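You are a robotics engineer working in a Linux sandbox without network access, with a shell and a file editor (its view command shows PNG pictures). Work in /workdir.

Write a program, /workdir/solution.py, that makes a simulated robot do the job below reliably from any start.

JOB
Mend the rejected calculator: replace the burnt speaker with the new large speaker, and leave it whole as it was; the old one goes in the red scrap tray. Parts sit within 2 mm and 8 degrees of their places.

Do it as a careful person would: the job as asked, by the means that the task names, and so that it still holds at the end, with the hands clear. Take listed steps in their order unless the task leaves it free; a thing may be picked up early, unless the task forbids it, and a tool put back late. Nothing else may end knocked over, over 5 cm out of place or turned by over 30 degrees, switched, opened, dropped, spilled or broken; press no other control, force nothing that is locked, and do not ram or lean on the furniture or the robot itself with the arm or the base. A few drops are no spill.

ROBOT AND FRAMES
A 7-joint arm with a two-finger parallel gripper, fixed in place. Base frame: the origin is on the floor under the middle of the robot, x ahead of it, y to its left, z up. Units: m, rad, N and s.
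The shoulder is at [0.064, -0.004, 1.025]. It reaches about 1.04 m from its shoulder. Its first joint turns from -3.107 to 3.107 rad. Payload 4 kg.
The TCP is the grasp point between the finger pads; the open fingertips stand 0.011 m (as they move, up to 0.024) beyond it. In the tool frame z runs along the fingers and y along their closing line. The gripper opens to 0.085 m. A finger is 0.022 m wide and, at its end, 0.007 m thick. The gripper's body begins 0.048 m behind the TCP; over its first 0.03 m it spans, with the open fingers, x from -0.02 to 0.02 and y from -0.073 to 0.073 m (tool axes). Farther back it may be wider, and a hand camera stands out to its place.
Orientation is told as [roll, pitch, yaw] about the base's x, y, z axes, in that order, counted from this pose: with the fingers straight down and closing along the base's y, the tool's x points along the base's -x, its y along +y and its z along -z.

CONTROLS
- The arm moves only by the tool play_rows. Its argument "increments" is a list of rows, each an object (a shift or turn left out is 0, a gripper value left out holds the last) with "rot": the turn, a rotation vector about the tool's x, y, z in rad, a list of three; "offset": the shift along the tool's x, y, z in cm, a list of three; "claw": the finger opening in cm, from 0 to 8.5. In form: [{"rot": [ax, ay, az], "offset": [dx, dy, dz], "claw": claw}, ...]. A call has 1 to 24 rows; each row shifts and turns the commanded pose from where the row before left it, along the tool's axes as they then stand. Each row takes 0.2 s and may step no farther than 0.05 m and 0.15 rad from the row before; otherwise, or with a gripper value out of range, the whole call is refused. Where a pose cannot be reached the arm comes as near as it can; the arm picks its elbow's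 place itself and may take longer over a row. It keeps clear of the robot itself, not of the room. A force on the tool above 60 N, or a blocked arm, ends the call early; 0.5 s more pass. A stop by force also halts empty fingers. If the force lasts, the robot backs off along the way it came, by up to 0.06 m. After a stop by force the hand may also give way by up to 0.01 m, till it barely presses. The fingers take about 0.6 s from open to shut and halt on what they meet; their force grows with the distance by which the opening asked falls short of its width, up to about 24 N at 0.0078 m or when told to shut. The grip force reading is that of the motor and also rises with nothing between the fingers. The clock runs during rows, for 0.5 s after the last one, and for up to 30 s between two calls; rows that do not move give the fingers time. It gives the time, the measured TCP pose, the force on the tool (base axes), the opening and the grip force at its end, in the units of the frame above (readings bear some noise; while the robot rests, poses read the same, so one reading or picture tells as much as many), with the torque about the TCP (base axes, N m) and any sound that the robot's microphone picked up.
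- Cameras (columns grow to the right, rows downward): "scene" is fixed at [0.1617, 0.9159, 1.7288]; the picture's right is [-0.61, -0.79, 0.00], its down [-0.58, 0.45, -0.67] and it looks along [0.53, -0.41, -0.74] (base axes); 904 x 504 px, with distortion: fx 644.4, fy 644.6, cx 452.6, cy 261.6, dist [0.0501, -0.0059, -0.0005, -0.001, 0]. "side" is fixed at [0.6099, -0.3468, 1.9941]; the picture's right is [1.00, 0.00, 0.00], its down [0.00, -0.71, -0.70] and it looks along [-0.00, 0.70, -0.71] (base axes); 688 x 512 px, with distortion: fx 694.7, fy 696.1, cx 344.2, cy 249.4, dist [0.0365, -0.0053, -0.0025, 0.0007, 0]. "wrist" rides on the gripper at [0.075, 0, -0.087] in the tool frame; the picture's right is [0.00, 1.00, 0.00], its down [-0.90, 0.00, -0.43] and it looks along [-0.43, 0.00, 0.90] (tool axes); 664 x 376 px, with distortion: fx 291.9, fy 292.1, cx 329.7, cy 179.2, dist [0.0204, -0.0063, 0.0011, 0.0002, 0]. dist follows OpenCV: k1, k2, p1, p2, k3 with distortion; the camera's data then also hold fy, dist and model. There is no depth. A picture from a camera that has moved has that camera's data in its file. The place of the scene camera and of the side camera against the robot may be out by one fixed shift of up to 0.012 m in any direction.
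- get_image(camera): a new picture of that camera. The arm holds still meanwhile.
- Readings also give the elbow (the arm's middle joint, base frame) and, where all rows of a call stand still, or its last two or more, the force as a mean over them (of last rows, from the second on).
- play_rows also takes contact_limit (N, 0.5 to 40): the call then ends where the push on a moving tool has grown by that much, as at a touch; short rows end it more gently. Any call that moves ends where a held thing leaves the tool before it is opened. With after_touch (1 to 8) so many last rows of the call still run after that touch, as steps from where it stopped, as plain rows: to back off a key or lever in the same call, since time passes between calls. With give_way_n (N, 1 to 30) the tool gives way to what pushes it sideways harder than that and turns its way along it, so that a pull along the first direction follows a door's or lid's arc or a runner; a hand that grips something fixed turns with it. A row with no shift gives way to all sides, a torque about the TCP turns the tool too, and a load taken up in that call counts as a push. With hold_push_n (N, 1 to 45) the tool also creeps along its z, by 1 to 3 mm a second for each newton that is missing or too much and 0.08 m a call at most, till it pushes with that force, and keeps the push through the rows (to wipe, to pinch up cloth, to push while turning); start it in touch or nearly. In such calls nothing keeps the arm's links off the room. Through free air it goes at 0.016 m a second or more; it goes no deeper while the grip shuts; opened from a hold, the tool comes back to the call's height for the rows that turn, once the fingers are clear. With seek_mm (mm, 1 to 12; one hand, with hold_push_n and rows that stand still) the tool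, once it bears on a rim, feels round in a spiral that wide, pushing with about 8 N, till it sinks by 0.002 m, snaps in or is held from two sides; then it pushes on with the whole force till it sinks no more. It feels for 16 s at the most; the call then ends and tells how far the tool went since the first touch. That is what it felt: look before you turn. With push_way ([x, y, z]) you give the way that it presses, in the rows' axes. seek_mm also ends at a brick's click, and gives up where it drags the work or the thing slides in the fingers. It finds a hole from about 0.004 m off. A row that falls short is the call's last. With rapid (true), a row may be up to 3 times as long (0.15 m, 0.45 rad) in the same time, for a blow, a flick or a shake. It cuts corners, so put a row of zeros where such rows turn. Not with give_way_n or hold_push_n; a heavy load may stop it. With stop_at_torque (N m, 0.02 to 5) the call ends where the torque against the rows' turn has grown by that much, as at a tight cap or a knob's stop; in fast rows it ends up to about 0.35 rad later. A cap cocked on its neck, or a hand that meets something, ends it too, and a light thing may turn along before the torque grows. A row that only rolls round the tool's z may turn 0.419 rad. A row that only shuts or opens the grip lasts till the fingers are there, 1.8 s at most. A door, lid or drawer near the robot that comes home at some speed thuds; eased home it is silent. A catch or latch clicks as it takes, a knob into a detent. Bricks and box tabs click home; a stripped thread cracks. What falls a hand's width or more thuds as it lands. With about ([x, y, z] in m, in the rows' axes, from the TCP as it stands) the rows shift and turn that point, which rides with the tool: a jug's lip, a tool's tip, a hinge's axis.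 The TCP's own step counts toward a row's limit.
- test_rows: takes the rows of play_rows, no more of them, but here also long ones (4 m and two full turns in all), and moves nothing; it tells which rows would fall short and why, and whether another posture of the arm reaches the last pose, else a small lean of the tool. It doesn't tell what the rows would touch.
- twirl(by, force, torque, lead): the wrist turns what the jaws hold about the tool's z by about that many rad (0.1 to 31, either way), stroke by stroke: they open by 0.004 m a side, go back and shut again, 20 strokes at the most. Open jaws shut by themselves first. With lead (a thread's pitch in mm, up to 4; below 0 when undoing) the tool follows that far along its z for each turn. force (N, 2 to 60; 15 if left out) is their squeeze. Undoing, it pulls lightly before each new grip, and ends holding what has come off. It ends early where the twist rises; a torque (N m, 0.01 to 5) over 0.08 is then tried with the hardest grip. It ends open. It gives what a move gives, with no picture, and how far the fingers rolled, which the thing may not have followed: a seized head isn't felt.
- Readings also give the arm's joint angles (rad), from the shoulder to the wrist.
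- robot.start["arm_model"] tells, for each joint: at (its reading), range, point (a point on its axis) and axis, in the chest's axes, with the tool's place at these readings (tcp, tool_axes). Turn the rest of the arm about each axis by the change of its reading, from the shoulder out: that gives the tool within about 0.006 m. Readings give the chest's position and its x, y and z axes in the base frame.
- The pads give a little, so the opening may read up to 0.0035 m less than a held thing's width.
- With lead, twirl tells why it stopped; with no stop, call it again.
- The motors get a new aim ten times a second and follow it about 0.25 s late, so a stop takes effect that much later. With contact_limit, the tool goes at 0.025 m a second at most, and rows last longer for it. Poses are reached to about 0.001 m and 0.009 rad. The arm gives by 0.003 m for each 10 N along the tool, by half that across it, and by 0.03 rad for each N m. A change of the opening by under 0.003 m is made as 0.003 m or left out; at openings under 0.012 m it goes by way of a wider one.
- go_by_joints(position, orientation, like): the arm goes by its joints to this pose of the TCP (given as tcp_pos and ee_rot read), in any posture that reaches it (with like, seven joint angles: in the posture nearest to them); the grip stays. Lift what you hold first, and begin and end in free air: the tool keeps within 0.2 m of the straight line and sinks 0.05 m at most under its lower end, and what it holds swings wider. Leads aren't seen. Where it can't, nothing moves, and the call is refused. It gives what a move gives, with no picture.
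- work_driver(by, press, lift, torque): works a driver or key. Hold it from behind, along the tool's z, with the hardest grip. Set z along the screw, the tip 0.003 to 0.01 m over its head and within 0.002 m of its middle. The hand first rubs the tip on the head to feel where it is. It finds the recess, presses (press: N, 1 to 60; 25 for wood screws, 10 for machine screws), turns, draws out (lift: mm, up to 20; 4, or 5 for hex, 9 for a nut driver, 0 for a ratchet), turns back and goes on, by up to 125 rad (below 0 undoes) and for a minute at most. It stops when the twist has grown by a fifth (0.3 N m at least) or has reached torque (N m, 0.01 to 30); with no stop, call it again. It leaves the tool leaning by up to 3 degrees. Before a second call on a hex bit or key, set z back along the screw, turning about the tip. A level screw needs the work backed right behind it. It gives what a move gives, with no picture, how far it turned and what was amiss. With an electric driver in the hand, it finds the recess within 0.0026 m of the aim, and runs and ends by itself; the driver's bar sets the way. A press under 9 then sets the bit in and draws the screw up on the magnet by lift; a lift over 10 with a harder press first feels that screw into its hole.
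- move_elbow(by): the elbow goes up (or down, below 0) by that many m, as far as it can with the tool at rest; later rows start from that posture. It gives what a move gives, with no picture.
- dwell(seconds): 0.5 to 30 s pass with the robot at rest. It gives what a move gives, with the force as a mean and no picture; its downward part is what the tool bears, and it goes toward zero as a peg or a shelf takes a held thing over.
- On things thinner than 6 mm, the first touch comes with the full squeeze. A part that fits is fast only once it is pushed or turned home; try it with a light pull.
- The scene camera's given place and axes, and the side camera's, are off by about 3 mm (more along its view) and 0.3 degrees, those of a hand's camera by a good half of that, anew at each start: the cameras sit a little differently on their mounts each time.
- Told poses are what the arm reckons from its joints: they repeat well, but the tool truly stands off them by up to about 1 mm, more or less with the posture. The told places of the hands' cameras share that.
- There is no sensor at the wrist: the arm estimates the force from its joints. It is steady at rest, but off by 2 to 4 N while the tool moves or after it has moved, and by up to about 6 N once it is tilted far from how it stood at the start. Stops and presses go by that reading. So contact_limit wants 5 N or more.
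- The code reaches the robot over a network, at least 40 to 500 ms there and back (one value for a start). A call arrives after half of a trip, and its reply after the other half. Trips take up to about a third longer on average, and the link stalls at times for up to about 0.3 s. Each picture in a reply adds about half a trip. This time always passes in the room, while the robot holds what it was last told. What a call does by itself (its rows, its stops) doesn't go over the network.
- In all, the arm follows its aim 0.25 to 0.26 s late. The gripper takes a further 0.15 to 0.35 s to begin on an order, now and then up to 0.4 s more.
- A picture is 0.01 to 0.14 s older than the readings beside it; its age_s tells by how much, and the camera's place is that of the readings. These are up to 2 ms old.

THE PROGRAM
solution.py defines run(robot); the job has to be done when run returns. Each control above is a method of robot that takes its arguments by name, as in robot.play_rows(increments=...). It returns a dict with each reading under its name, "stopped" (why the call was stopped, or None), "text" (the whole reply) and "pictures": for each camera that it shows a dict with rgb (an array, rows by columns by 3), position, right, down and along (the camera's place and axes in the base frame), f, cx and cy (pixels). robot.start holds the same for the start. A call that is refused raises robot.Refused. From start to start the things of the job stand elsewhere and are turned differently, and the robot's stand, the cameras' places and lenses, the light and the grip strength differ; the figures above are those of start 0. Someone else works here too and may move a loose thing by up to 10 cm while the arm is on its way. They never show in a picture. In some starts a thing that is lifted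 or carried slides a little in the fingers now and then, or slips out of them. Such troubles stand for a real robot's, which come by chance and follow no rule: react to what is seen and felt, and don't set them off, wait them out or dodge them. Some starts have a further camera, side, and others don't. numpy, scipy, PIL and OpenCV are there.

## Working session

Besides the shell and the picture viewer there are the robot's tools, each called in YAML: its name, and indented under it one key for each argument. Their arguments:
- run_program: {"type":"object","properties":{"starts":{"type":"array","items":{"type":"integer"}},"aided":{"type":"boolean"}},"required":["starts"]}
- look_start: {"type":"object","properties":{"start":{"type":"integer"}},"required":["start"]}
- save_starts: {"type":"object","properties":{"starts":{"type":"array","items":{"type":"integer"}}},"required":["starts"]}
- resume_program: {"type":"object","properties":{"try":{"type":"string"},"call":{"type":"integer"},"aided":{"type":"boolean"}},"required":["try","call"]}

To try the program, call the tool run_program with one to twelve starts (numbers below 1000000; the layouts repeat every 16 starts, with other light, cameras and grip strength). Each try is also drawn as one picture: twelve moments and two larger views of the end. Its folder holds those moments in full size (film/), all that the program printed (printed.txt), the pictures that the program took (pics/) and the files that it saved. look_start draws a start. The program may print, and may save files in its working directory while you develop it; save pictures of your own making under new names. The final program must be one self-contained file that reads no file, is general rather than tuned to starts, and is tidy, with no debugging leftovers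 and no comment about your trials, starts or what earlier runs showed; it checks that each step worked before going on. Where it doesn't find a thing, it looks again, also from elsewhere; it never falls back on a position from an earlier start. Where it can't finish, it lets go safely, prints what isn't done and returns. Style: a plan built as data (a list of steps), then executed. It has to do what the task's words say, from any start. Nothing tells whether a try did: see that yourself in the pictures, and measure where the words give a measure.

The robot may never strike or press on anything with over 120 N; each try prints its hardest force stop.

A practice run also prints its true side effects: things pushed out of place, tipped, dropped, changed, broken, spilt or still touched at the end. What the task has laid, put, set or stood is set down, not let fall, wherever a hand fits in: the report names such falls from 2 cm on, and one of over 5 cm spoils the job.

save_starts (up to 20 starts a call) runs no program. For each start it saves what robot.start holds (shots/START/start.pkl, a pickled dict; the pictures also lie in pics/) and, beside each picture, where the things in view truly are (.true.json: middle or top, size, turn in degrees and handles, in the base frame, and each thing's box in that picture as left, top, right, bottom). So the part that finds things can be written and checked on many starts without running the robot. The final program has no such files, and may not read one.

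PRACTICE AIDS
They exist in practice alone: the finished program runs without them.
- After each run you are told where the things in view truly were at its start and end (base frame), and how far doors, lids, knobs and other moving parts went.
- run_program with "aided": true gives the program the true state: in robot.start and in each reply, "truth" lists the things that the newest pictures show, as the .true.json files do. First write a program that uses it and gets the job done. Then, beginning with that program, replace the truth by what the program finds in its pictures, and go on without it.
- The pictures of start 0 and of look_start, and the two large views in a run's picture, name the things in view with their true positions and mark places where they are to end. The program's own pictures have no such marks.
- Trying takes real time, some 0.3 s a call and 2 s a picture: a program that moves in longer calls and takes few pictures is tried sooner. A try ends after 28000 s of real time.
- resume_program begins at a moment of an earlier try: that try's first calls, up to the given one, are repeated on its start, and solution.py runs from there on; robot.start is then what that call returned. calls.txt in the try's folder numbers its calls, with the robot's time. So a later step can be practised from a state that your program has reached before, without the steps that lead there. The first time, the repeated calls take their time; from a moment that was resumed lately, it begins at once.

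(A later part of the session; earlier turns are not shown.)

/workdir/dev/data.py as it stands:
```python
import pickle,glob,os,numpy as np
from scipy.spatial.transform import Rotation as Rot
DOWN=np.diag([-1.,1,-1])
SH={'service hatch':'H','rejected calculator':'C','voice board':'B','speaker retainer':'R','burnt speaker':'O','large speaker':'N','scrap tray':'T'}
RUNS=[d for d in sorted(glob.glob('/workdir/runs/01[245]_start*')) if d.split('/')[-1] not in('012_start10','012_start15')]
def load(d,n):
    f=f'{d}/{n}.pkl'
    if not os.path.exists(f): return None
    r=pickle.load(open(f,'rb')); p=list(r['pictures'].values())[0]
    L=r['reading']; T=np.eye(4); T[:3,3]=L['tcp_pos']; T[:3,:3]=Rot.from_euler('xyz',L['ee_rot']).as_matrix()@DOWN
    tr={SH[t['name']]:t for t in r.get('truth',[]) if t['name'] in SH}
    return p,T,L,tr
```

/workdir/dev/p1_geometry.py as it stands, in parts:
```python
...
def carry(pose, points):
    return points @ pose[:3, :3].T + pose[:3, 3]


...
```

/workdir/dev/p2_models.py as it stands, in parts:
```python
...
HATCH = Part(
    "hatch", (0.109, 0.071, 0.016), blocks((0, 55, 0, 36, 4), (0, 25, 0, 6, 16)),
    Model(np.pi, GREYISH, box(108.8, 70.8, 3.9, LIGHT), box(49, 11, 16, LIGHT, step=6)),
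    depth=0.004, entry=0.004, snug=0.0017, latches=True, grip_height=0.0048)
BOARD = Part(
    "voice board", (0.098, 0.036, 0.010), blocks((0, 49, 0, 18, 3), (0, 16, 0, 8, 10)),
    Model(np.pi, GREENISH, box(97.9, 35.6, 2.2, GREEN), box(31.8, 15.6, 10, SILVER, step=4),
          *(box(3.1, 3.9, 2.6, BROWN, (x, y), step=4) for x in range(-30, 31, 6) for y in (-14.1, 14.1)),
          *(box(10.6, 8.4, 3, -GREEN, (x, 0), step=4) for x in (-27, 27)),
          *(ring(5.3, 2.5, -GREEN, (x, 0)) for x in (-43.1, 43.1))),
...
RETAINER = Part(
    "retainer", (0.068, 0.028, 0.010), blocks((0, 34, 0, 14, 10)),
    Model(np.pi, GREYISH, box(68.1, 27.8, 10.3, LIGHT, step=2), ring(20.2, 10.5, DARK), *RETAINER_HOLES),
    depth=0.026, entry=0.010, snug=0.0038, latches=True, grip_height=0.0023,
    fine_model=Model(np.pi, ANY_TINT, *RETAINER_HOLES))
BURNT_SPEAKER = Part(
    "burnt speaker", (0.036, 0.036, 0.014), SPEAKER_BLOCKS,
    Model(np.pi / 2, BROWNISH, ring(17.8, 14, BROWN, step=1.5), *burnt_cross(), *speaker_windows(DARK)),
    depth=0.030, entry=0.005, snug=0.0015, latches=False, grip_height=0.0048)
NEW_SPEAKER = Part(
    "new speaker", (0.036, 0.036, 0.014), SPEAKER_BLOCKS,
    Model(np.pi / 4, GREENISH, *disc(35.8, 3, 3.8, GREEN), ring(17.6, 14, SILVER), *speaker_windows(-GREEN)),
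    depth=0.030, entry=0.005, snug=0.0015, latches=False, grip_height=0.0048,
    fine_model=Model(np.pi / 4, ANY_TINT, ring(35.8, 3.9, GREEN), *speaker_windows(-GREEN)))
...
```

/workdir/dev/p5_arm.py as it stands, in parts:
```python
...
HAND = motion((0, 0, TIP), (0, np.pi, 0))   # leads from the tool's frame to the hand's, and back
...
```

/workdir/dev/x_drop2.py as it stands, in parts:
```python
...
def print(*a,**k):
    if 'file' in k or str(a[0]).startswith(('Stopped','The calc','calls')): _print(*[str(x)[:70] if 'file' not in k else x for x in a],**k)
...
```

View /workdir/pics/z.png

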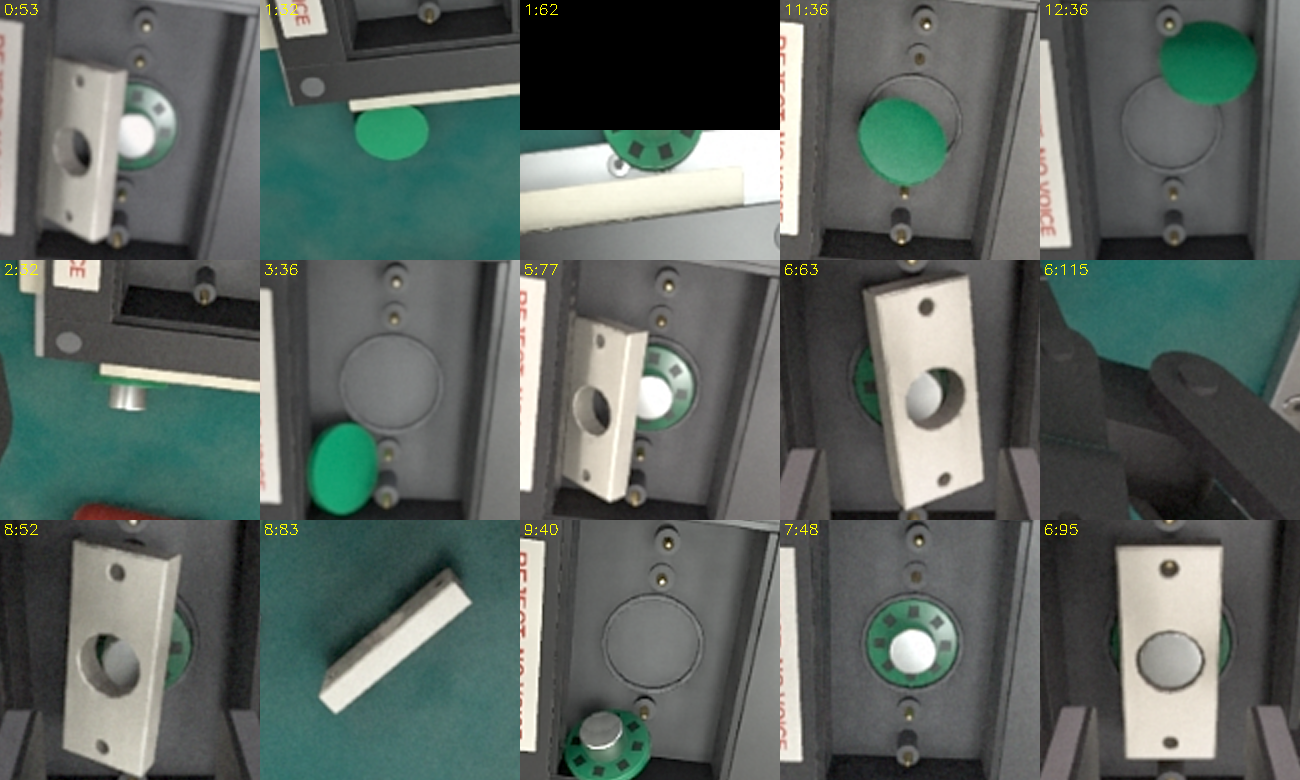

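```bash
cd /workdir && cp -r dev dev_backup_037 && cat > dev/mkset.py <<'E'
exec(open('/workdir/dev/lib.py').read())
import os
NAMES={'new speaker':NEW_SPEAKER,'burnt speaker':BURNT_SPEAKER,'retainer':RETAINER,'voice board':BOARD,'board':BOARD,'hatch':HATCH}
out=[]; seen=set()
for d in sorted(glob.glob('/workdir/runs/0[2-9]*')):
    run=os.path.basename(d)
    if not os.path.exists(d+'/v10.pkl'): continue
    N=len(glob.glob(d+'/v*.pkl')); Ds=[]
    for n in range(N):
        D=pickle.load(open(f'{d}/v{n}.pkl','rb')); D.pop('pic'); Ds.append(D)
    for n in range(10,N):
        D=Ds[n]
        if D['tool'] is None: continue
        h=inv(D['case'])@D['tool']@HAND
        if norm(h[:3,3]-(0.2,-0.04,0.175))>0.006: continue
        part=next((p for k,p in NAMES.items() if k in D['step']),None)
        if part is None: continue
        t=next((Ds[m]['truth'][part.name] for m in range(n,n-6,-1) if part.name in Ds[m]['truth']),None)
        key=(run,part.name,None if t is None else tuple(np.round(np.array(t['centre'])/0.004)))
        if key in seen: continue
        seen.add(key)
        out.append((run,n,part.name,t)); 
        c=None if t is None else np.round(carry(inv(D['case']),np.array(t['centre']))*1e3)
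        print(run[:3]+'_'+run[9:],n,part.name[:3],c,t and t.get('tilt'),end=' | ')
pickle.dump(out,open('/workdir/dev/tumbleset.pkl','wb')); print(len(out)); print(next(t for *_,t in out if t))
E
python3 dev/mkset.py
```

```text
023_0 41 bur [219.  21. -23.] 131 | 023_1 42 bur [208. -11. -32.] 180 | 023_4 48 new [ 27. -15. -16.] 131 | 025_2 37 bur [160.  -4. -32.] 180 | 025_2 43 bur [142.  22. -32.] 180 | 025_2 49 bur [137.  18. -32.] 180 | 025_2 55 bur [180.  85. -32.] 180 | 025_2 61 bur [197.  78. -27.] 131 | 025_5 37 bur [177. -17. -31.] 180 | 025_5 43 bur [148.   1. -31.] 180 | 025_5 49 bur [151.   6. -31.] 180 | 025_5 55 bur [148.   5. -31.] 180 | 025_5 61 bur [187.  75. -31.] 180 | 025_5 97 bur [151.   5. -31.] 180 | 025_7 37 bur [-289.  -77.  -32.] 180 | 025_7 43 bur [-318.  -81.  -32.] 180 | 025_7 49 bur [-323.  -82.  -32.] 180 | 025_7 55 bur [-322.  -78.  -32.] 180 | 025_7 61 bur [-324.  -81.  -32.] 180 | 026_2 32 bur [158.  -5. -32.] 180 | 026_2 43 bur [261. -14. -28.] 180 | 026_2 55 new [168. -89. -32.] 180 | 026_2 61 new [162. -74. -28.] 130 | 026_7 32 bur [-289.  -76.  -32.] 180 | 026_7 41 bur [190.  48. -28.] 180 | 026_7 53 new [173. -90. -32.] 180 | 026_7 59 new [159. -76. -28.] 130 | 027_123 20 voi None None | 029_123 11 voi [-328.  -82.  -34.] 180 | 029_123 17 voi [-266.  -31.  -34.] 180 | 029_123 23 voi [-315.  -75.  -34.] 180 | 029_123 29 voi [-250.  -78.  -34.] 180 | 029_123 35 voi [-325.  -79.  -34.] 180 | 032_5 23 voi [-254.  -57.  -34.] 180 | 032_7 23 voi [-253.  -67.  -34.] 180 | 033_3 26 voi [-252.  -60.  -35.] 180 | 033_6 23 voi [-254.  -60.  -34.] 180 | 033_9 23 voi [-249.  -57.  -34.] 180 | 034_0 38 bur [232.  31. -23.] 131 | 034_0 47 new [ 32. -12. -17.] 131 | 034_1 38 bur [272. -44. -28.] 180 | 034_10 49 new [118. -23. -32.] 180 | 034_10 55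 new [158. -74. -28.] 130 | 034_2 57 new [133. -25. -32.] 180 | 034_2 63 new [158. -75. -28.] 130 | 034_4 38 bur [110.   1. -31.] 180 | 034_4 50 bur [186.  32. -27.] 180 | 034_4 61 new [ 26. -14. -20.] 178 | 034_4 91 new [ 27. -15. -20.] 178 | 034_5 41 bur [ -7.   1. -21.] 180 | 034_5 50 bur [276. -28. -27.] 180 | 034_8 38 bur [107.   4. -22.] 39 | 036_145 36 new None None | 037_146 53 voi None None | 038_0 57 ret [  8. -18. -16.] 38 | 038_1 36 new [113. -26. -32.] 180 | 038_1 42 new [-289.   51.  -27.] 131 | 038_1 66 new [-109.   14.  -28.] 12 | 038_11 40 new [  5.  -4. -17.] 131 | 038_12 40 new [-25.  14. -18.] 130 | 038_2 36 new [103. -28. -20.] 54 | 038_3 40 new [ 32. -22. -19.] 130 | 038_5 39 new [ -7.   4. -22.] 180 | 038_5 45 new [153. -73. -26.] 131 | 038_6 36 new [127. -43. -32.] 180 | 038_6 42 new [166. -68. -27.] 131 | 038_8 87 ret [-216.   60.  -25.] 90 | 038_9 36 new [104. -31. -21.] 45 | 038_9 44 new [ 36. -14. -10.] 61 | 69
{'name': 'burnt speaker', 'centre': [0.633, 0.38, 0.776], 'size': [0.036, 0.036, 0.014], 'yaw': 116.0, 'tilt': 131, 'foot_top_z': [0.752, 0.799]}
```

```bash
cd /workdir; cat dev/build.sh; wc -l dev/p*.py; cat dev/p1_geometry.py dev/p2_models.py dev/p3_vision.py
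```

```text
#!/bin/bash
cd /workdir/dev; cat p[0-9]_*.py > ../solution.py
for f in "$@"; do cat $f >> ../solution.py; done
python3 -c "import ast;ast.parse(open('/workdir/solution.py').read())" && wc -l ../solution.py
  111 dev/p1_geometry.py
  216 dev/p2_models.py
  259 dev/p3_vision.py
  171 dev/p4_bench.py
  147 dev/p5_arm.py
  450 dev/p6_job.py
   51 dev/p7_plan.py
 1405 total
"""Replace the burnt speaker of the rejected calculator with the new large one.

Things are found by fitting edge models of them to the pictures. Poses are 4x4 matrices in
the base frame unless a name says otherwise; lengths are in metres, angles in radians.
"""
import re
from contextlib import suppress
from dataclasses import dataclass
from itertools import product
from typing import Callable

import cv2
import numpy as np
from numpy.linalg import inv, norm
from scipy.ndimage import gaussian_filter
from scipy.spatial.transform import Rotation

MM = 0.001
DEG = np.pi / 180
UP = np.array([0.0, 0.0, 1.0])


class Unfinished(Exception):
    """The job cannot go on."""


class Retry(Exception):
    """A step has not worked, but may if it is begun again."""


class Moved(Retry):
    """A thing has turned up in another place than the one that the hand was making for."""


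class Dropped(Retry):
    """A part has slipped out of the fingers at the given pose."""

    def __init__(self, part, pose):
        super().__init__(f"the {part.name} slipped out of the fingers")
        self.part, self.pose = part, pose


# ---------------------------------------------------------------- poses

def motion(shift=(0, 0, 0), turn=(0, 0, 0)):
    pose = np.eye(4)
    pose[:3, :3] = Rotation.from_rotvec(np.array(turn, float)).as_matrix()
    pose[:3, 3] = shift
    return pose


def upright(position, yaw):
    return motion(position, (0, 0, yaw))


def twisted(pose, twist):
    """The pose shifted and turned along its own axes."""
    return pose @ motion(twist[:3], twist[3:6])


def raised(pose, by):
    return motion(by * UP) @ pose


def at_height(pose, z):
    return raised(pose, z - pose[2, 3])


def carry(pose, points):
    return points @ pose[:3, :3].T + pose[:3, 3]


def yaw_of(pose):
    return np.arctan2(pose[1, 0] - pose[0, 1], pose[0, 0] + pose[1, 1])


def turn_of(pose):
    return Rotation.from_matrix(pose[:3, :3]).as_rotvec()


def spun(pose, angle):
    return pose @ upright((0, 0, 0), angle)


def lean_of(pose):
    """The turn about a level axis that is left once the yaw is taken out."""
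    return turn_of(spun(pose, -yaw_of(pose)))


def spun_towards(pose, yaw, period):
    """Of the poses that lie whole periods apart, the one nearest to the yaw."""
    return spun(pose, period * round(wrapped(yaw - yaw_of(pose)) / period))


def tipped(pose, turn):
    """The pose turned where it stands, about the base's axes."""
    return motion(pose[:3, 3], turn) @ motion(turn=turn_of(pose))


def flat_distance(a, b):
    return np.hypot(*(a[:2, 3] - b[:2, 3]))


def distance(a, b):
    return norm(a[:3, 3] - b[:3, 3])


def wrapped(angle, period=2 * np.pi):
    return (angle + period / 2) % period - period / 2


# ---------------------------------------------------------------- what the things look like

# Colour channels in which the inside of an outline is brighter than its outside.
LIGHT = np.array([1, 1, 1]) / 3
DARK = -LIGHT
GREEN = np.array([-0.2, 1.0, -0.8])
RED = np.array([1.0, -1, 0])
BROWN = np.array([1.0, -0.3, -0.7])
SILVER = np.array([0.6, -0.2, 0.4])

# Ranges of (red - green) / (red + green).
GREENISH, GREYISH, BROWNISH, REDDISH, ANY_TINT = (-1, -0.03), (-0.1, 0.1), (0.12, 0.4), (0.3, 1), (-1, 1)

# Plates that stand in for the gripper's outline (tool frame): x, z from, z to, and y from and
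# to, counted outwards from a finger's pad.
GRIPPER_SHAPE = np.array([
    (12, -18, 25, -1, 9), (0, -18, 25, -1, 9), (-12, -18, 25, -1, 9),
    (6, -22, 10, 0, 16), (0, -22, 10, 0, 16),
    (12, -80, -15, -2, 22), (10, -80, -27, -2, 44), (10, -80, -36, -2, 90),
    (20, -200, -56, -80, 80)]) * MM


def box(length, width, z, channel, centre=(0, 0), step=2.5, facing=UP):
    """Edge samples round a level rectangle (mm): rows of point, inward, channel and facing.

    A sample can be seen from the side that its facing points to."""
    rows = []
    for inward, depth, side in (((1, 0), length, width), ((-1, 0), length, width),
                                ((0, 1), width, length), ((0, -1), width, length)):
        inward = np.array(inward)
        count = max(1, round(side / step))
        for along in ((np.arange(count) + 0.5) / count - 0.5) * side:
            point = centre - depth / 2 * inward + along * inward[::-1]
            rows.append([*point, z, *inward, 0, *channel, *facing])
    return np.array(rows)


def ring(diameter, z, channel, centre=(0, 0), step=2.0):
    angles = np.linspace(0, 2 * np.pi, round(np.pi * diameter / step), endpoint=False)
    return np.array([[*(centre + diameter / 2 * out), z, *-out, 0, *channel, *UP]
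                     for out in np.stack([np.cos(angles), np.sin(angles)], 1)])


def disc(diameter, low, high, channel):
    """A thick disc shows its upper edge on the far side, and a lower one on the near side."""
    far, near = ring(diameter, high, channel), ring(diameter, low, channel)
    far[:, 9:], near[:, 9:] = far[:, 3:6], -near[:, 3:6]
    return [far, near]


def turned(outline, angle):
    rows = outline.reshape(-1, 4, 3).copy()
    rows[:, (0, 1, 3)] = carry(upright((0, 0, 0), angle), rows[:, (0, 1, 3)])
    return rows.reshape(-1, 12)


def speaker_windows(channel):
    """The eight windows in a speaker's flange; the magnet hides those behind it."""
    window = box(4.5, 4.5, 4, channel, (13.3, 0), step=4, facing=(10, 0, 4.5))
    return [turned(window, k * np.pi / 4) for k in range(8)]


def burnt_cross():
    arm = box(6, 2.4, 14.3, 1.7 * RED, (4.6, 0), step=2)
    arm = arm[arm[:, 3] <= 0]
    return [turned(arm, (k + 0.5) * np.pi / 2) for k in range(4)]


def case_outline():
    """Along the fixture's walls the rim only counts where it hides the gap between the two."""
    rows = box(150.2, 125.2, 0, DARK, step=3)
    walled = np.abs(rows[:, :2]).min(axis=1) < 49
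    rows[walled, 9:] = rows[walled, 3:6] - 0.1 * UP
    return rows


def tray_outline():
    """The rim without its rounded corners."""
    rows = box(111, 91, 25, RED, step=4)
    return rows[(np.abs(rows[:, :2]) < (46, 36)).any(axis=1)]


def blocks(*rows):
    """A body that is its own mirror image along x and y, as rows of x from, x to, y from, y to and top (mm)."""
    rows = np.array(rows) * MM
    rows[:, (0, 2)] = np.where(rows[:, (0, 2)] > 0, rows[:, (0, 2)], -np.inf)
    return rows


class Model:
    """The edges of a thing that looks the same again after a turn by `period`.

    `tint` is the range of its redness just inside the first outline."""

    def __init__(self, period, tint, *outlines):
        points, self.inward, self.channels, self.facing = np.split(np.concatenate(outlines), 4, axis=1)
        self.points = points * MM
        self.tangents = np.cross(UP, self.inward)
        self.period, self.tint = period, tint
        self.surface = (self.points + 2 * MM * self.inward)[:len(outlines[0])]
        self.radius = np.hypot(*self.points[:, :2].T).max()

    def faces(self, eye):
        return np.sum((eye - self.points) * self.facing, axis=1) > 0

    def layers(self):
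        """The samples grouped by height and channel."""
        keys = np.column_stack([np.round(self.points[:, 2] / (2 * MM)), self.channels])
        return [np.all(keys == key, axis=1) for key in np.unique(keys, axis=0)]


class SpeakerBack:
    """The plain face of a speaker: its rim, and the bounds of its colour's ratios red-green and green-blue."""

    def __init__(self, lowest, highest, *channels):
        self.lowest, self.highest = lowest, highest
        self.models = [Model(2 * np.pi, ANY_TINT, ring(35.8, 0, channel)) for channel in channels]

    def has_colour(self, colours):
        ratios = -np.diff(colours) / (colours[..., :2] + colours[..., 1:] + 1)
        return np.all((ratios > self.lowest) & (ratios < self.highest), axis=-1)


@dataclass(eq=False)
class Thing:
    """Something on the bench; its pose is that of the middle of its foot."""
    name: str
    size: tuple
    blocks: np.ndarray
    model: Model

    @property
    def room(self):
        return np.array(self.size[:2])


@dataclass(eq=False)
class Part(Thing):
    depth: float        # of its seat below the top of the case
    entry: float        # height over the seat at which it meets its pins or rim
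    snug: float         # below this height over the seat it has passed them
    latches: bool
    grip_height: float  # of the fingertips over its foot
    fine_model: Model = None

    @property
    def handle(self):
        """Length and width of its last block, which is the one to take it by."""
        return 2 * self.blocks[-1, (1, 3)]

    @property
    def opening(self):
        return self.handle[1] + SLACKS[0]

    @property
    def room(self):
        """Its outline together with the open fingers."""
        return np.maximum(self.size[:2], (0, self.opening + 0.018))

    @property
    def is_round(self):
        return self.size[0] == self.size[1]


# The case's pose is that of the middle of its top, with the reject label towards -y.
CASE_EDGES = [case_outline(), box(80, 17, 0.6, LIGHT, (0, -50), step=2)]
CASE = Model(2 * np.pi, ANY_TINT, *CASE_EDGES)
SHUT_CASE = Model(2 * np.pi, ANY_TINT, *CASE_EDGES, box(108.8, 70.8, -0.1, LIGHT, step=3))
CASE_HEIGHT = 0.040      # over the bench, in its fixture
FIXTURE_SIZE = (0.210, 0.165)
TRAY_FLOOR = 0.004

SLACKS = (0.011, 0.006)  # by which the fingers open wider than a part: as a rule, and where room is short

# The bench, the fixture's plate and walls, and the case's floor, walls and pins.
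CASE_BLOCKS = blocks(
    (0, 900, 0, 900, -40), (0, 100, 0, 75, -35), (76, 88, 0, 40, -7), (0, 50, 63, 76, -7),
    (0, 75, 0, 63, -30), (52, 75, 0, 63, 0), (0, 75, 34, 63, 0), (25, 47, 0, 4, -8))
SPEAKER_BLOCKS = blocks((0, 17, 0, 17, 4), (0, 9, 0, 9, 14))
RETAINER_HOLES = [ring(5, 10.7, DARK, (x, 0), step=1) for x in (-28.5, 28.5)]

TRAY = Thing(
    "scrap tray", (0.110, 0.090, 0.025), blocks((0, 55, 0, 45, 4), (50, 56, 0, 46, 25), (0, 56, 40, 46, 25)),
    Model(np.pi, REDDISH, tray_outline()))
HATCH = Part(
    "hatch", (0.109, 0.071, 0.016), blocks((0, 55, 0, 36, 4), (0, 25, 0, 6, 16)),
    Model(np.pi, GREYISH, box(108.8, 70.8, 3.9, LIGHT), box(49, 11, 16, LIGHT, step=6)),
    depth=0.004, entry=0.004, snug=0.0017, latches=True, grip_height=0.0048)
BOARD = Part(
    "voice board", (0.098, 0.036, 0.010), blocks((0, 49, 0, 18, 3), (0, 16, 0, 8, 10)),
    Model(np.pi, GREENISH, box(97.9, 35.6, 2.2, GREEN), box(31.8, 15.6, 10, SILVER, step=4),
          *(box(3.1, 3.9, 2.6, BROWN, (x, y), step=4) for x in range(-30, 31, 6) for y in (-14.1, 14.1)),
          *(box(10.6, 8.4, 3, -GREEN, (x, 0), step=4) for x in (-27, 27)),
          *(ring(5.3, 2.5, -GREEN, (x, 0)) for x in (-43.1, 43.1))),
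    depth=0.014, entry=0.008, snug=0.0038, latches=True, grip_height=0.0038)
RETAINER = Part(
    "retainer", (0.068, 0.028, 0.010), blocks((0, 34, 0, 14, 10)),
    Model(np.pi, GREYISH, box(68.1, 27.8, 10.3, LIGHT, step=2), ring(20.2, 10.5, DARK), *RETAINER_HOLES),
    depth=0.026, entry=0.010, snug=0.0038, latches=True, grip_height=0.0023,
    fine_model=Model(np.pi, ANY_TINT, *RETAINER_HOLES))
BURNT_SPEAKER = Part(
    "burnt speaker", (0.036, 0.036, 0.014), SPEAKER_BLOCKS,
    Model(np.pi / 2, BROWNISH, ring(17.8, 14, BROWN, step=1.5), *burnt_cross(), *speaker_windows(DARK)),
    depth=0.030, entry=0.005, snug=0.0015, latches=False, grip_height=0.0048)
NEW_SPEAKER = Part(
    "new speaker", (0.036, 0.036, 0.014), SPEAKER_BLOCKS,
    Model(np.pi / 4, GREENISH, *disc(35.8, 3, 3.8, GREEN), ring(17.6, 14, SILVER), *speaker_windows(-GREEN)),
    depth=0.030, entry=0.005, snug=0.0015, latches=False, grip_height=0.0048,
    fine_model=Model(np.pi / 4, ANY_TINT, ring(35.8, 3.9, GREEN), *speaker_windows(-GREEN)))

BOARD_BACK = Model(np.pi, GREENISH, box(97.9, 35.6, 10, GREEN),
                   *(ring(5.3, 10, -GREEN, (x, 0)) for x in (-43.1, 43.1)))
SPEAKER_BACKS = {BURNT_SPEAKER: SpeakerBack((0.05, 0.07), (0.3, 0.25), BROWN, -RED),
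                 NEW_SPEAKER: SpeakerBack((-1, 0.14), (-0.3, 0.5), GREEN)}


# ---------------------------------------------------------------- pictures

GAMMA = 2.2             # edges are located in linear light, where blur does not shift them
FAINT_EDGE = 3.0        # grey levels per pixel

# How far a thing is likely to be from a guess, along and about its own axes.
LEVEL = (0.005, 0.005, 1e-5, 1e-4, 1e-4, 0.2)
ANY_HEIGHT = (0.02, 0.02, 0.03, 1e-4, 1e-4, 0.1)
ASKEW = (0.005, 0.005, 0.01, 0.2, 0.2, 0.2)
TUMBLED = (0.01, 0.01, 0.01, 0.5, 0.5, 1e-4)
IN_FIXTURE = (0.002, 0.002, 0.002, 1e-4, 1e-4, 0.02)
AS_GRIPPED = (0.002, 0.001, 1e-5, 0.002, 1e-4, 0.02)
SLID = (0.004, 0.001, 0.004, 0.002, 0.1, 0.02)


@dataclass
class Sighting:
    pose: np.ndarray
    match: float        # share of the visible edges that lie where the model has them
    seen: float         # share of the model's edges that are in view

    @property
    def score(self):
        return self.match * min(1.0, self.seen / 0.5)

    @property
    def plausible(self):
        return self.score > 0.5

    @property
    def sure(self):
        return self.score > 0.68


class View:
    """One picture with its camera's pose; for the hand camera also the tool's, and its opening."""

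    def __init__(self, picture, camera, tool=None, opening=0.0):
        self.rgb = cv2.GaussianBlur((picture["rgb"] / np.float32(255)) ** GAMMA, (0, 0), 0.7)
        self.focal = np.array([picture["f"], picture.get("fy", picture["f"])])
        self.centre = np.array([picture["cx"], picture["cy"]])
        self.distortion = picture.get("dist", (0, 0, 0, 0, 0))
        self.camera, self.tool, self.opening = camera, tool, opening

    def pixels(self, local):
        """Pixels of points given in the camera's axes."""
        k1, k2, p1, p2, k3 = self.distortion
        depth = np.maximum(local[..., 2], 1e-4)
        x, y = (np.clip(local[..., i] / depth, -1.6, 1.6) for i in (0, 1))
        r2 = x * x + y * y
        gain = 1 + r2 * (k1 + r2 * (k2 + r2 * k3))
        bent = np.stack([x * gain + 2 * p1 * x * y + p2 * (r2 + 2 * x * x),
                         y * gain + 2 * p2 * x * y + p1 * (r2 + 2 * y * y)], -1)
        return bent * self.focal + self.centre

    def shows(self, local, pixels):
        """Which points lie within the picture and not behind the gripper."""
        size = np.array(self.rgb.shape[1::-1])
        shown = (local[..., 2] > 0.02) & np.all((pixels > 3) & (pixels < size - 4), axis=-1)
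        if self.tool is not None:
            to_tool = inv(self.tool) @ self.camera
            shown &= ~behind_gripper(to_tool[:3, 3], carry(to_tool, local), self.opening)
        return shown

    def colours(self, pixels):
        flat = pixels.reshape(len(pixels), -1, 2).astype(np.float32)
        found = cv2.remap(self.rgb, flat, None, cv2.INTER_LINEAR, borderMode=cv2.BORDER_REPLICATE)
        return found.reshape(pixels.shape[:-1] + (3,))

    def sample(self, points):
        """The colours at points of the base frame, and which of them are in view."""
        local = carry(inv(self.camera), points)
        pixels = self.pixels(local)
        return 255 * self.colours(pixels) ** (1 / GAMMA), self.shows(local, pixels)

    def edges(self, model, placing, reach):
        """Search across each model edge, `reach` pixels to either side, for the picture's edge.

        Returns which samples are in view, and for each the edge's pixel, normal and strength."""
        local = carry(placing, model.points)
        pixels = self.pixels(local)
        tangent = self.pixels(carry(placing, model.points + 0.2 * MM * model.tangents)) - pixels
        inward = self.pixels(carry(placing, model.points + 0.2 * MM * model.inward)) - pixels
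        tangent /= norm(tangent, axis=1, keepdims=True) + 1e-9
        normal = tangent[:, ::-1] * (1, -1)
        normal *= np.sign(np.sum(normal * inward, axis=1, keepdims=True))
        shown = self.shows(local, pixels) & model.faces(inv(placing)[:3, 3])

        steps = np.arange(-reach - 1, reach + 1.01, 0.5)
        grid = (pixels[:, None, None] + steps[None, :, None, None] * normal[:, None, None]
                + np.array([-1.0, 0, 1])[None, None, :, None] * tangent[:, None, None])
        colours = self.colours(grid).mean(axis=2)
        to_grey_levels = 255 / GAMMA * (colours.mean(axis=(1, 2)) + 0.004) ** (1 / GAMMA - 1)
        profile = np.einsum("nsc,nc,n->ns", colours, model.channels, to_grey_levels)
        slope, steps = profile[:, 2:] - profile[:, :-2], steps[1:-1]
        left, mid, right = slope[:, :-2], slope[:, 1:-1], slope[:, 2:]
        peaks = np.where((mid >= left) & (mid > right), np.maximum(mid, 0), 0)
        best = np.argmax(peaks * np.exp(-0.5 * (steps[1:-1] / reach) ** 2), axis=1)
        left, mid, right, peak = (a[np.arange(len(best)), best] for a in (left, mid, right, peaks))
        offset = steps[1:-1][best] + 0.25 * (right - left) / np.maximum(2 * mid - left - right, 1e-6)
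        strength = shown * peak ** 2 / (peak ** 2 + FAINT_EDGE ** 2)
        return shown, pixels + np.where(peak > 0, offset, 0)[:, None] * normal, normal, strength


def camera_pose(picture):
    pose = motion(picture["position"])
    axes = np.array([picture["right"], picture["down"], picture["along"]]).T
    pose[:3, :3] = Rotation.from_matrix(axes).as_matrix()
    return pose


def behind_gripper(eye, points, opening):
    """Which points (tool frame) the fingers, their links or the palm hide from the eye."""
    hidden = np.zeros(points.shape[:-1], bool)
    for x, near, far, inner, outer in GRIPPER_SHAPE:
        with np.errstate(divide="ignore", invalid="ignore"):
            share = (x - eye[0]) / (points[..., 0] - eye[0])
            y = np.abs(eye[1] + share * (points[..., 1] - eye[1])) - opening / 2
            z = eye[2] + share * (points[..., 2] - eye[2])
        hidden |= (share > 0) & (share < 1.02) & (z > near) & (z < far) & (y > inner) & (y < outer)
    return hidden


def adjust(model, views, placing, spread, reaches):
    """Find the parameters for which placing(parameters, view) lays the model on its edges.

    `spread` tells how far each parameter is likely to be from zero."""
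    spread = np.array(spread, float)
    values = np.zeros(len(spread))
    for reach in reaches:
        found = [view.edges(model, placing(values, view), reach) for view in views]
        strength = np.concatenate([edges[3] for edges in found])

        def gaps(trial):
            return np.concatenate([
                np.sum((view.pixels(carry(placing(trial, view), model.points)) - pixels) * normal, axis=1)
                for view, (_, pixels, normal, _) in zip(views, found)])

        gap = gaps(values)
        slopes = np.stack([(gaps(values + step) - gap) / 1e-5 for step in 1e-5 * np.eye(len(values))], 1)
        step = np.zeros(len(values))
        for width in (reach, reach / 2, reach / 3, reach / 3):
            weight = strength / (1 + ((gap + slopes @ step) / width) ** 2) ** 2
            step = -np.linalg.solve(slopes.T * weight @ slopes + np.diag(spread ** -2),
                                    slopes.T * weight @ gap + values * spread ** -2)
        values += step
    shown = np.concatenate([edges[0] for edges in found])
    match = np.sum(strength * (np.abs(gaps(values)) < 1.0)) / max(shown.sum(), 1)
    return values, match, shown.mean()


def has_tint(model, view, pose):
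    colours, shown = view.sample(carry(pose, model.surface))
    red, green, _ = colours[shown].T
    return shown.any() and model.tint[0] <= np.median((red - green) / (red + green + 1)) <= model.tint[1]


def fit(model, view, guess, spread, reaches=(8, 6, 4, 3, 2, 2)):
    """Refine a guessed pose against a view."""
    to_camera = inv(view.camera)
    twist, match, seen = adjust(model, [view], lambda trial, _: to_camera @ twisted(guess, trial), spread, reaches)
    pose = twisted(guess, twist)
    return Sighting(pose, match * has_tint(model, view, pose), seen)


def best_of(sightings, margin=0.0):
    """The best sighting; the first one unless another beats it by the margin."""
    best = max(sightings, key=lambda sighting: sighting.score)
    return best if best.score > sightings[0].score + margin else sightings[0]


def settle(model, view, guess, supports):
    """Fit a thing as resting level at one of the heights, unless it clearly lies otherwise."""
    def resting(pose):
        z = min(supports, key=lambda support: abs(support - pose[2, 3]))
        eye, ray = view.camera[:3, 3], pose[:3, 3] - view.camera[:3, 3]
        return fit(model, view, upright(eye + ray * (z - eye[2]) / ray[2], yaw_of(pose)), LEVEL, (5, 4, 3, 2, 2))

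    askew = fit(model, view, guess, ASKEW)
    return best_of([best_of([resting(guess), resting(askew.pose)]), askew], margin=0.1)


def edge_field(view, points, channel):
    """The direction of the picture's edges on a grid of points, faint edges counting less."""
    colours, shown = view.sample(points)
    grey = cv2.GaussianBlur((colours @ channel).astype(np.float32), (0, 0), 0.8)
    field = np.dstack([cv2.Sobel(grey, -1, 1, 0), cv2.Sobel(grey, -1, 0, 1)]) / 8
    field /= norm(field, axis=2, keepdims=True) + FAINT_EDGE
    return field * cv2.erode(shown.astype(np.uint8), np.ones((3, 3)))[..., None]


def candidates(model, view, centre, span, z, count=3):
    """The likeliest upright poses at height z within `span` of the centre, with their scores."""
    cell = max(model.radius / 22, 1.2 * MM)
    rim = int(model.radius / cell) + 2
    ticks = cell * np.arange(-int(span / cell) - rim, int(span / cell) + rim + 1)
    grid = np.dstack([*np.meshgrid(ticks + centre[0], ticks + centre[1]), np.zeros((len(ticks),) * 2)])
    yaws = np.linspace(0, model.period, int(model.period * model.radius / (2 * cell)) + 1, endpoint=False)
    scores = np.zeros((len(yaws),) + (len(ticks) - 2 * rim,) * 2, np.float32)
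    for layer in model.layers():
        points, inward = model.points[layer], model.inward[layer]
        field = edge_field(view, grid + (z + points[:, 2].mean()) * UP, model.channels[layer][0])
        for score, yaw in zip(scores, yaws):
            turn = upright((0, 0, 0), yaw)
            columns, rows, _ = np.round(carry(turn, points) / cell).astype(int).T + rim
            template = np.zeros((2 * rim + 1, 2 * rim + 1, 2), np.float32)
            np.add.at(template, (rows, columns), carry(turn, inward)[:, :2] / len(model.points))
            score += cv2.matchTemplate(field, template, cv2.TM_CCORR)
    best, found = scores.max(axis=0), []
    for _ in range(count):
        row, column = np.unravel_index(best.argmax(), best.shape)
        yaw = yaws[scores[:, row, column].argmax()]
        found.append((best[row, column], upright(grid[row + rim, column + rim] + z * UP, yaw)))
        cv2.circle(best, (int(column), int(row)), rim // 2, -1, cv2.FILLED)
    return found


def find(model, view, centre, span, supports):
    """The best sighting of a thing within `span` of the centre."""
    found = [candidate for z in supports for candidate in candidates(model, view, centre, span, z)]
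    found.sort(key=lambda candidate: -candidate[0])
    return best_of([settle(model, view, pose, supports) for _, pose in found[:5]])


def find_shut_case(view, centre, span, z):
    return best_of([fit(SHUT_CASE, view, pose, ANY_HEIGHT) for _, pose in candidates(SHUT_CASE, view, centre, span, z)])


def find_speaker_back(back, views, near):
    """Find a speaker that lies on its back: as a blob of its colour in space, then as a disc in all views."""
    ticks = 0.004 * np.arange(-40, 41)
    grid = near + np.stack(np.meshgrid(ticks, ticks, 0.004 * np.arange(14)), -1)
    votes = sum(shown & back.has_colour(colours) for colours, shown in (view.sample(grid) for view in views))
    blobs = gaussian_filter(votes ** 2.0, 1.5) - gaussian_filter(votes ** 2.0, (5, 5, 1.5))
    sightings = []
    for _ in range(3):
        middle = grid.reshape(-1, 3)[blobs.argmax()]
        blobs[norm(grid - middle, axis=-1) < 0.03] = -np.inf
        for model, slope, heading in product(back.models, (10 * DEG, 50 * DEG), np.arange(6) * np.pi / 3):
            guess = upright(middle, heading) @ motion(turn=(0, slope, 0))
            twist, match, seen = adjust(model, views, lambda trial, view: inv(view.camera) @ twisted(guess, trial),
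                                        TUMBLED, (12, 9, 6, 4, 3, 2))
            sightings.append(Sighting(twisted(guess, twist), match, seen))
    return best_of(sightings)


def fit_in_fingers(part, view, guess):
    """Fit a held part as it was gripped, unless it has clearly slid along the pads or pitched."""
    slides = [(x, 0, z, 0, 0, 0) for x in (0, -0.004, 0.004) for z in (0, -0.005)]
    slides += [(0, 0, -0.002, 0, pitch, 0) for pitch in (-0.2, 0.2)]
    slid = best_of([fit(part.model, view, twisted(guess, slide), SLID) for slide in slides], margin=0.03)
    sighting = best_of([fit(part.model, view, guess, AS_GRIPPED), slid], margin=0.08)
    if part.fine_model is not None:
        fine = fit(part.fine_model, view, sighting.pose, SLID if sighting is slid else AS_GRIPPED, (3, 3, 2, 2))
        if fine.match > 0.5:
            sighting.pose = fine.pose
    return sighting
```

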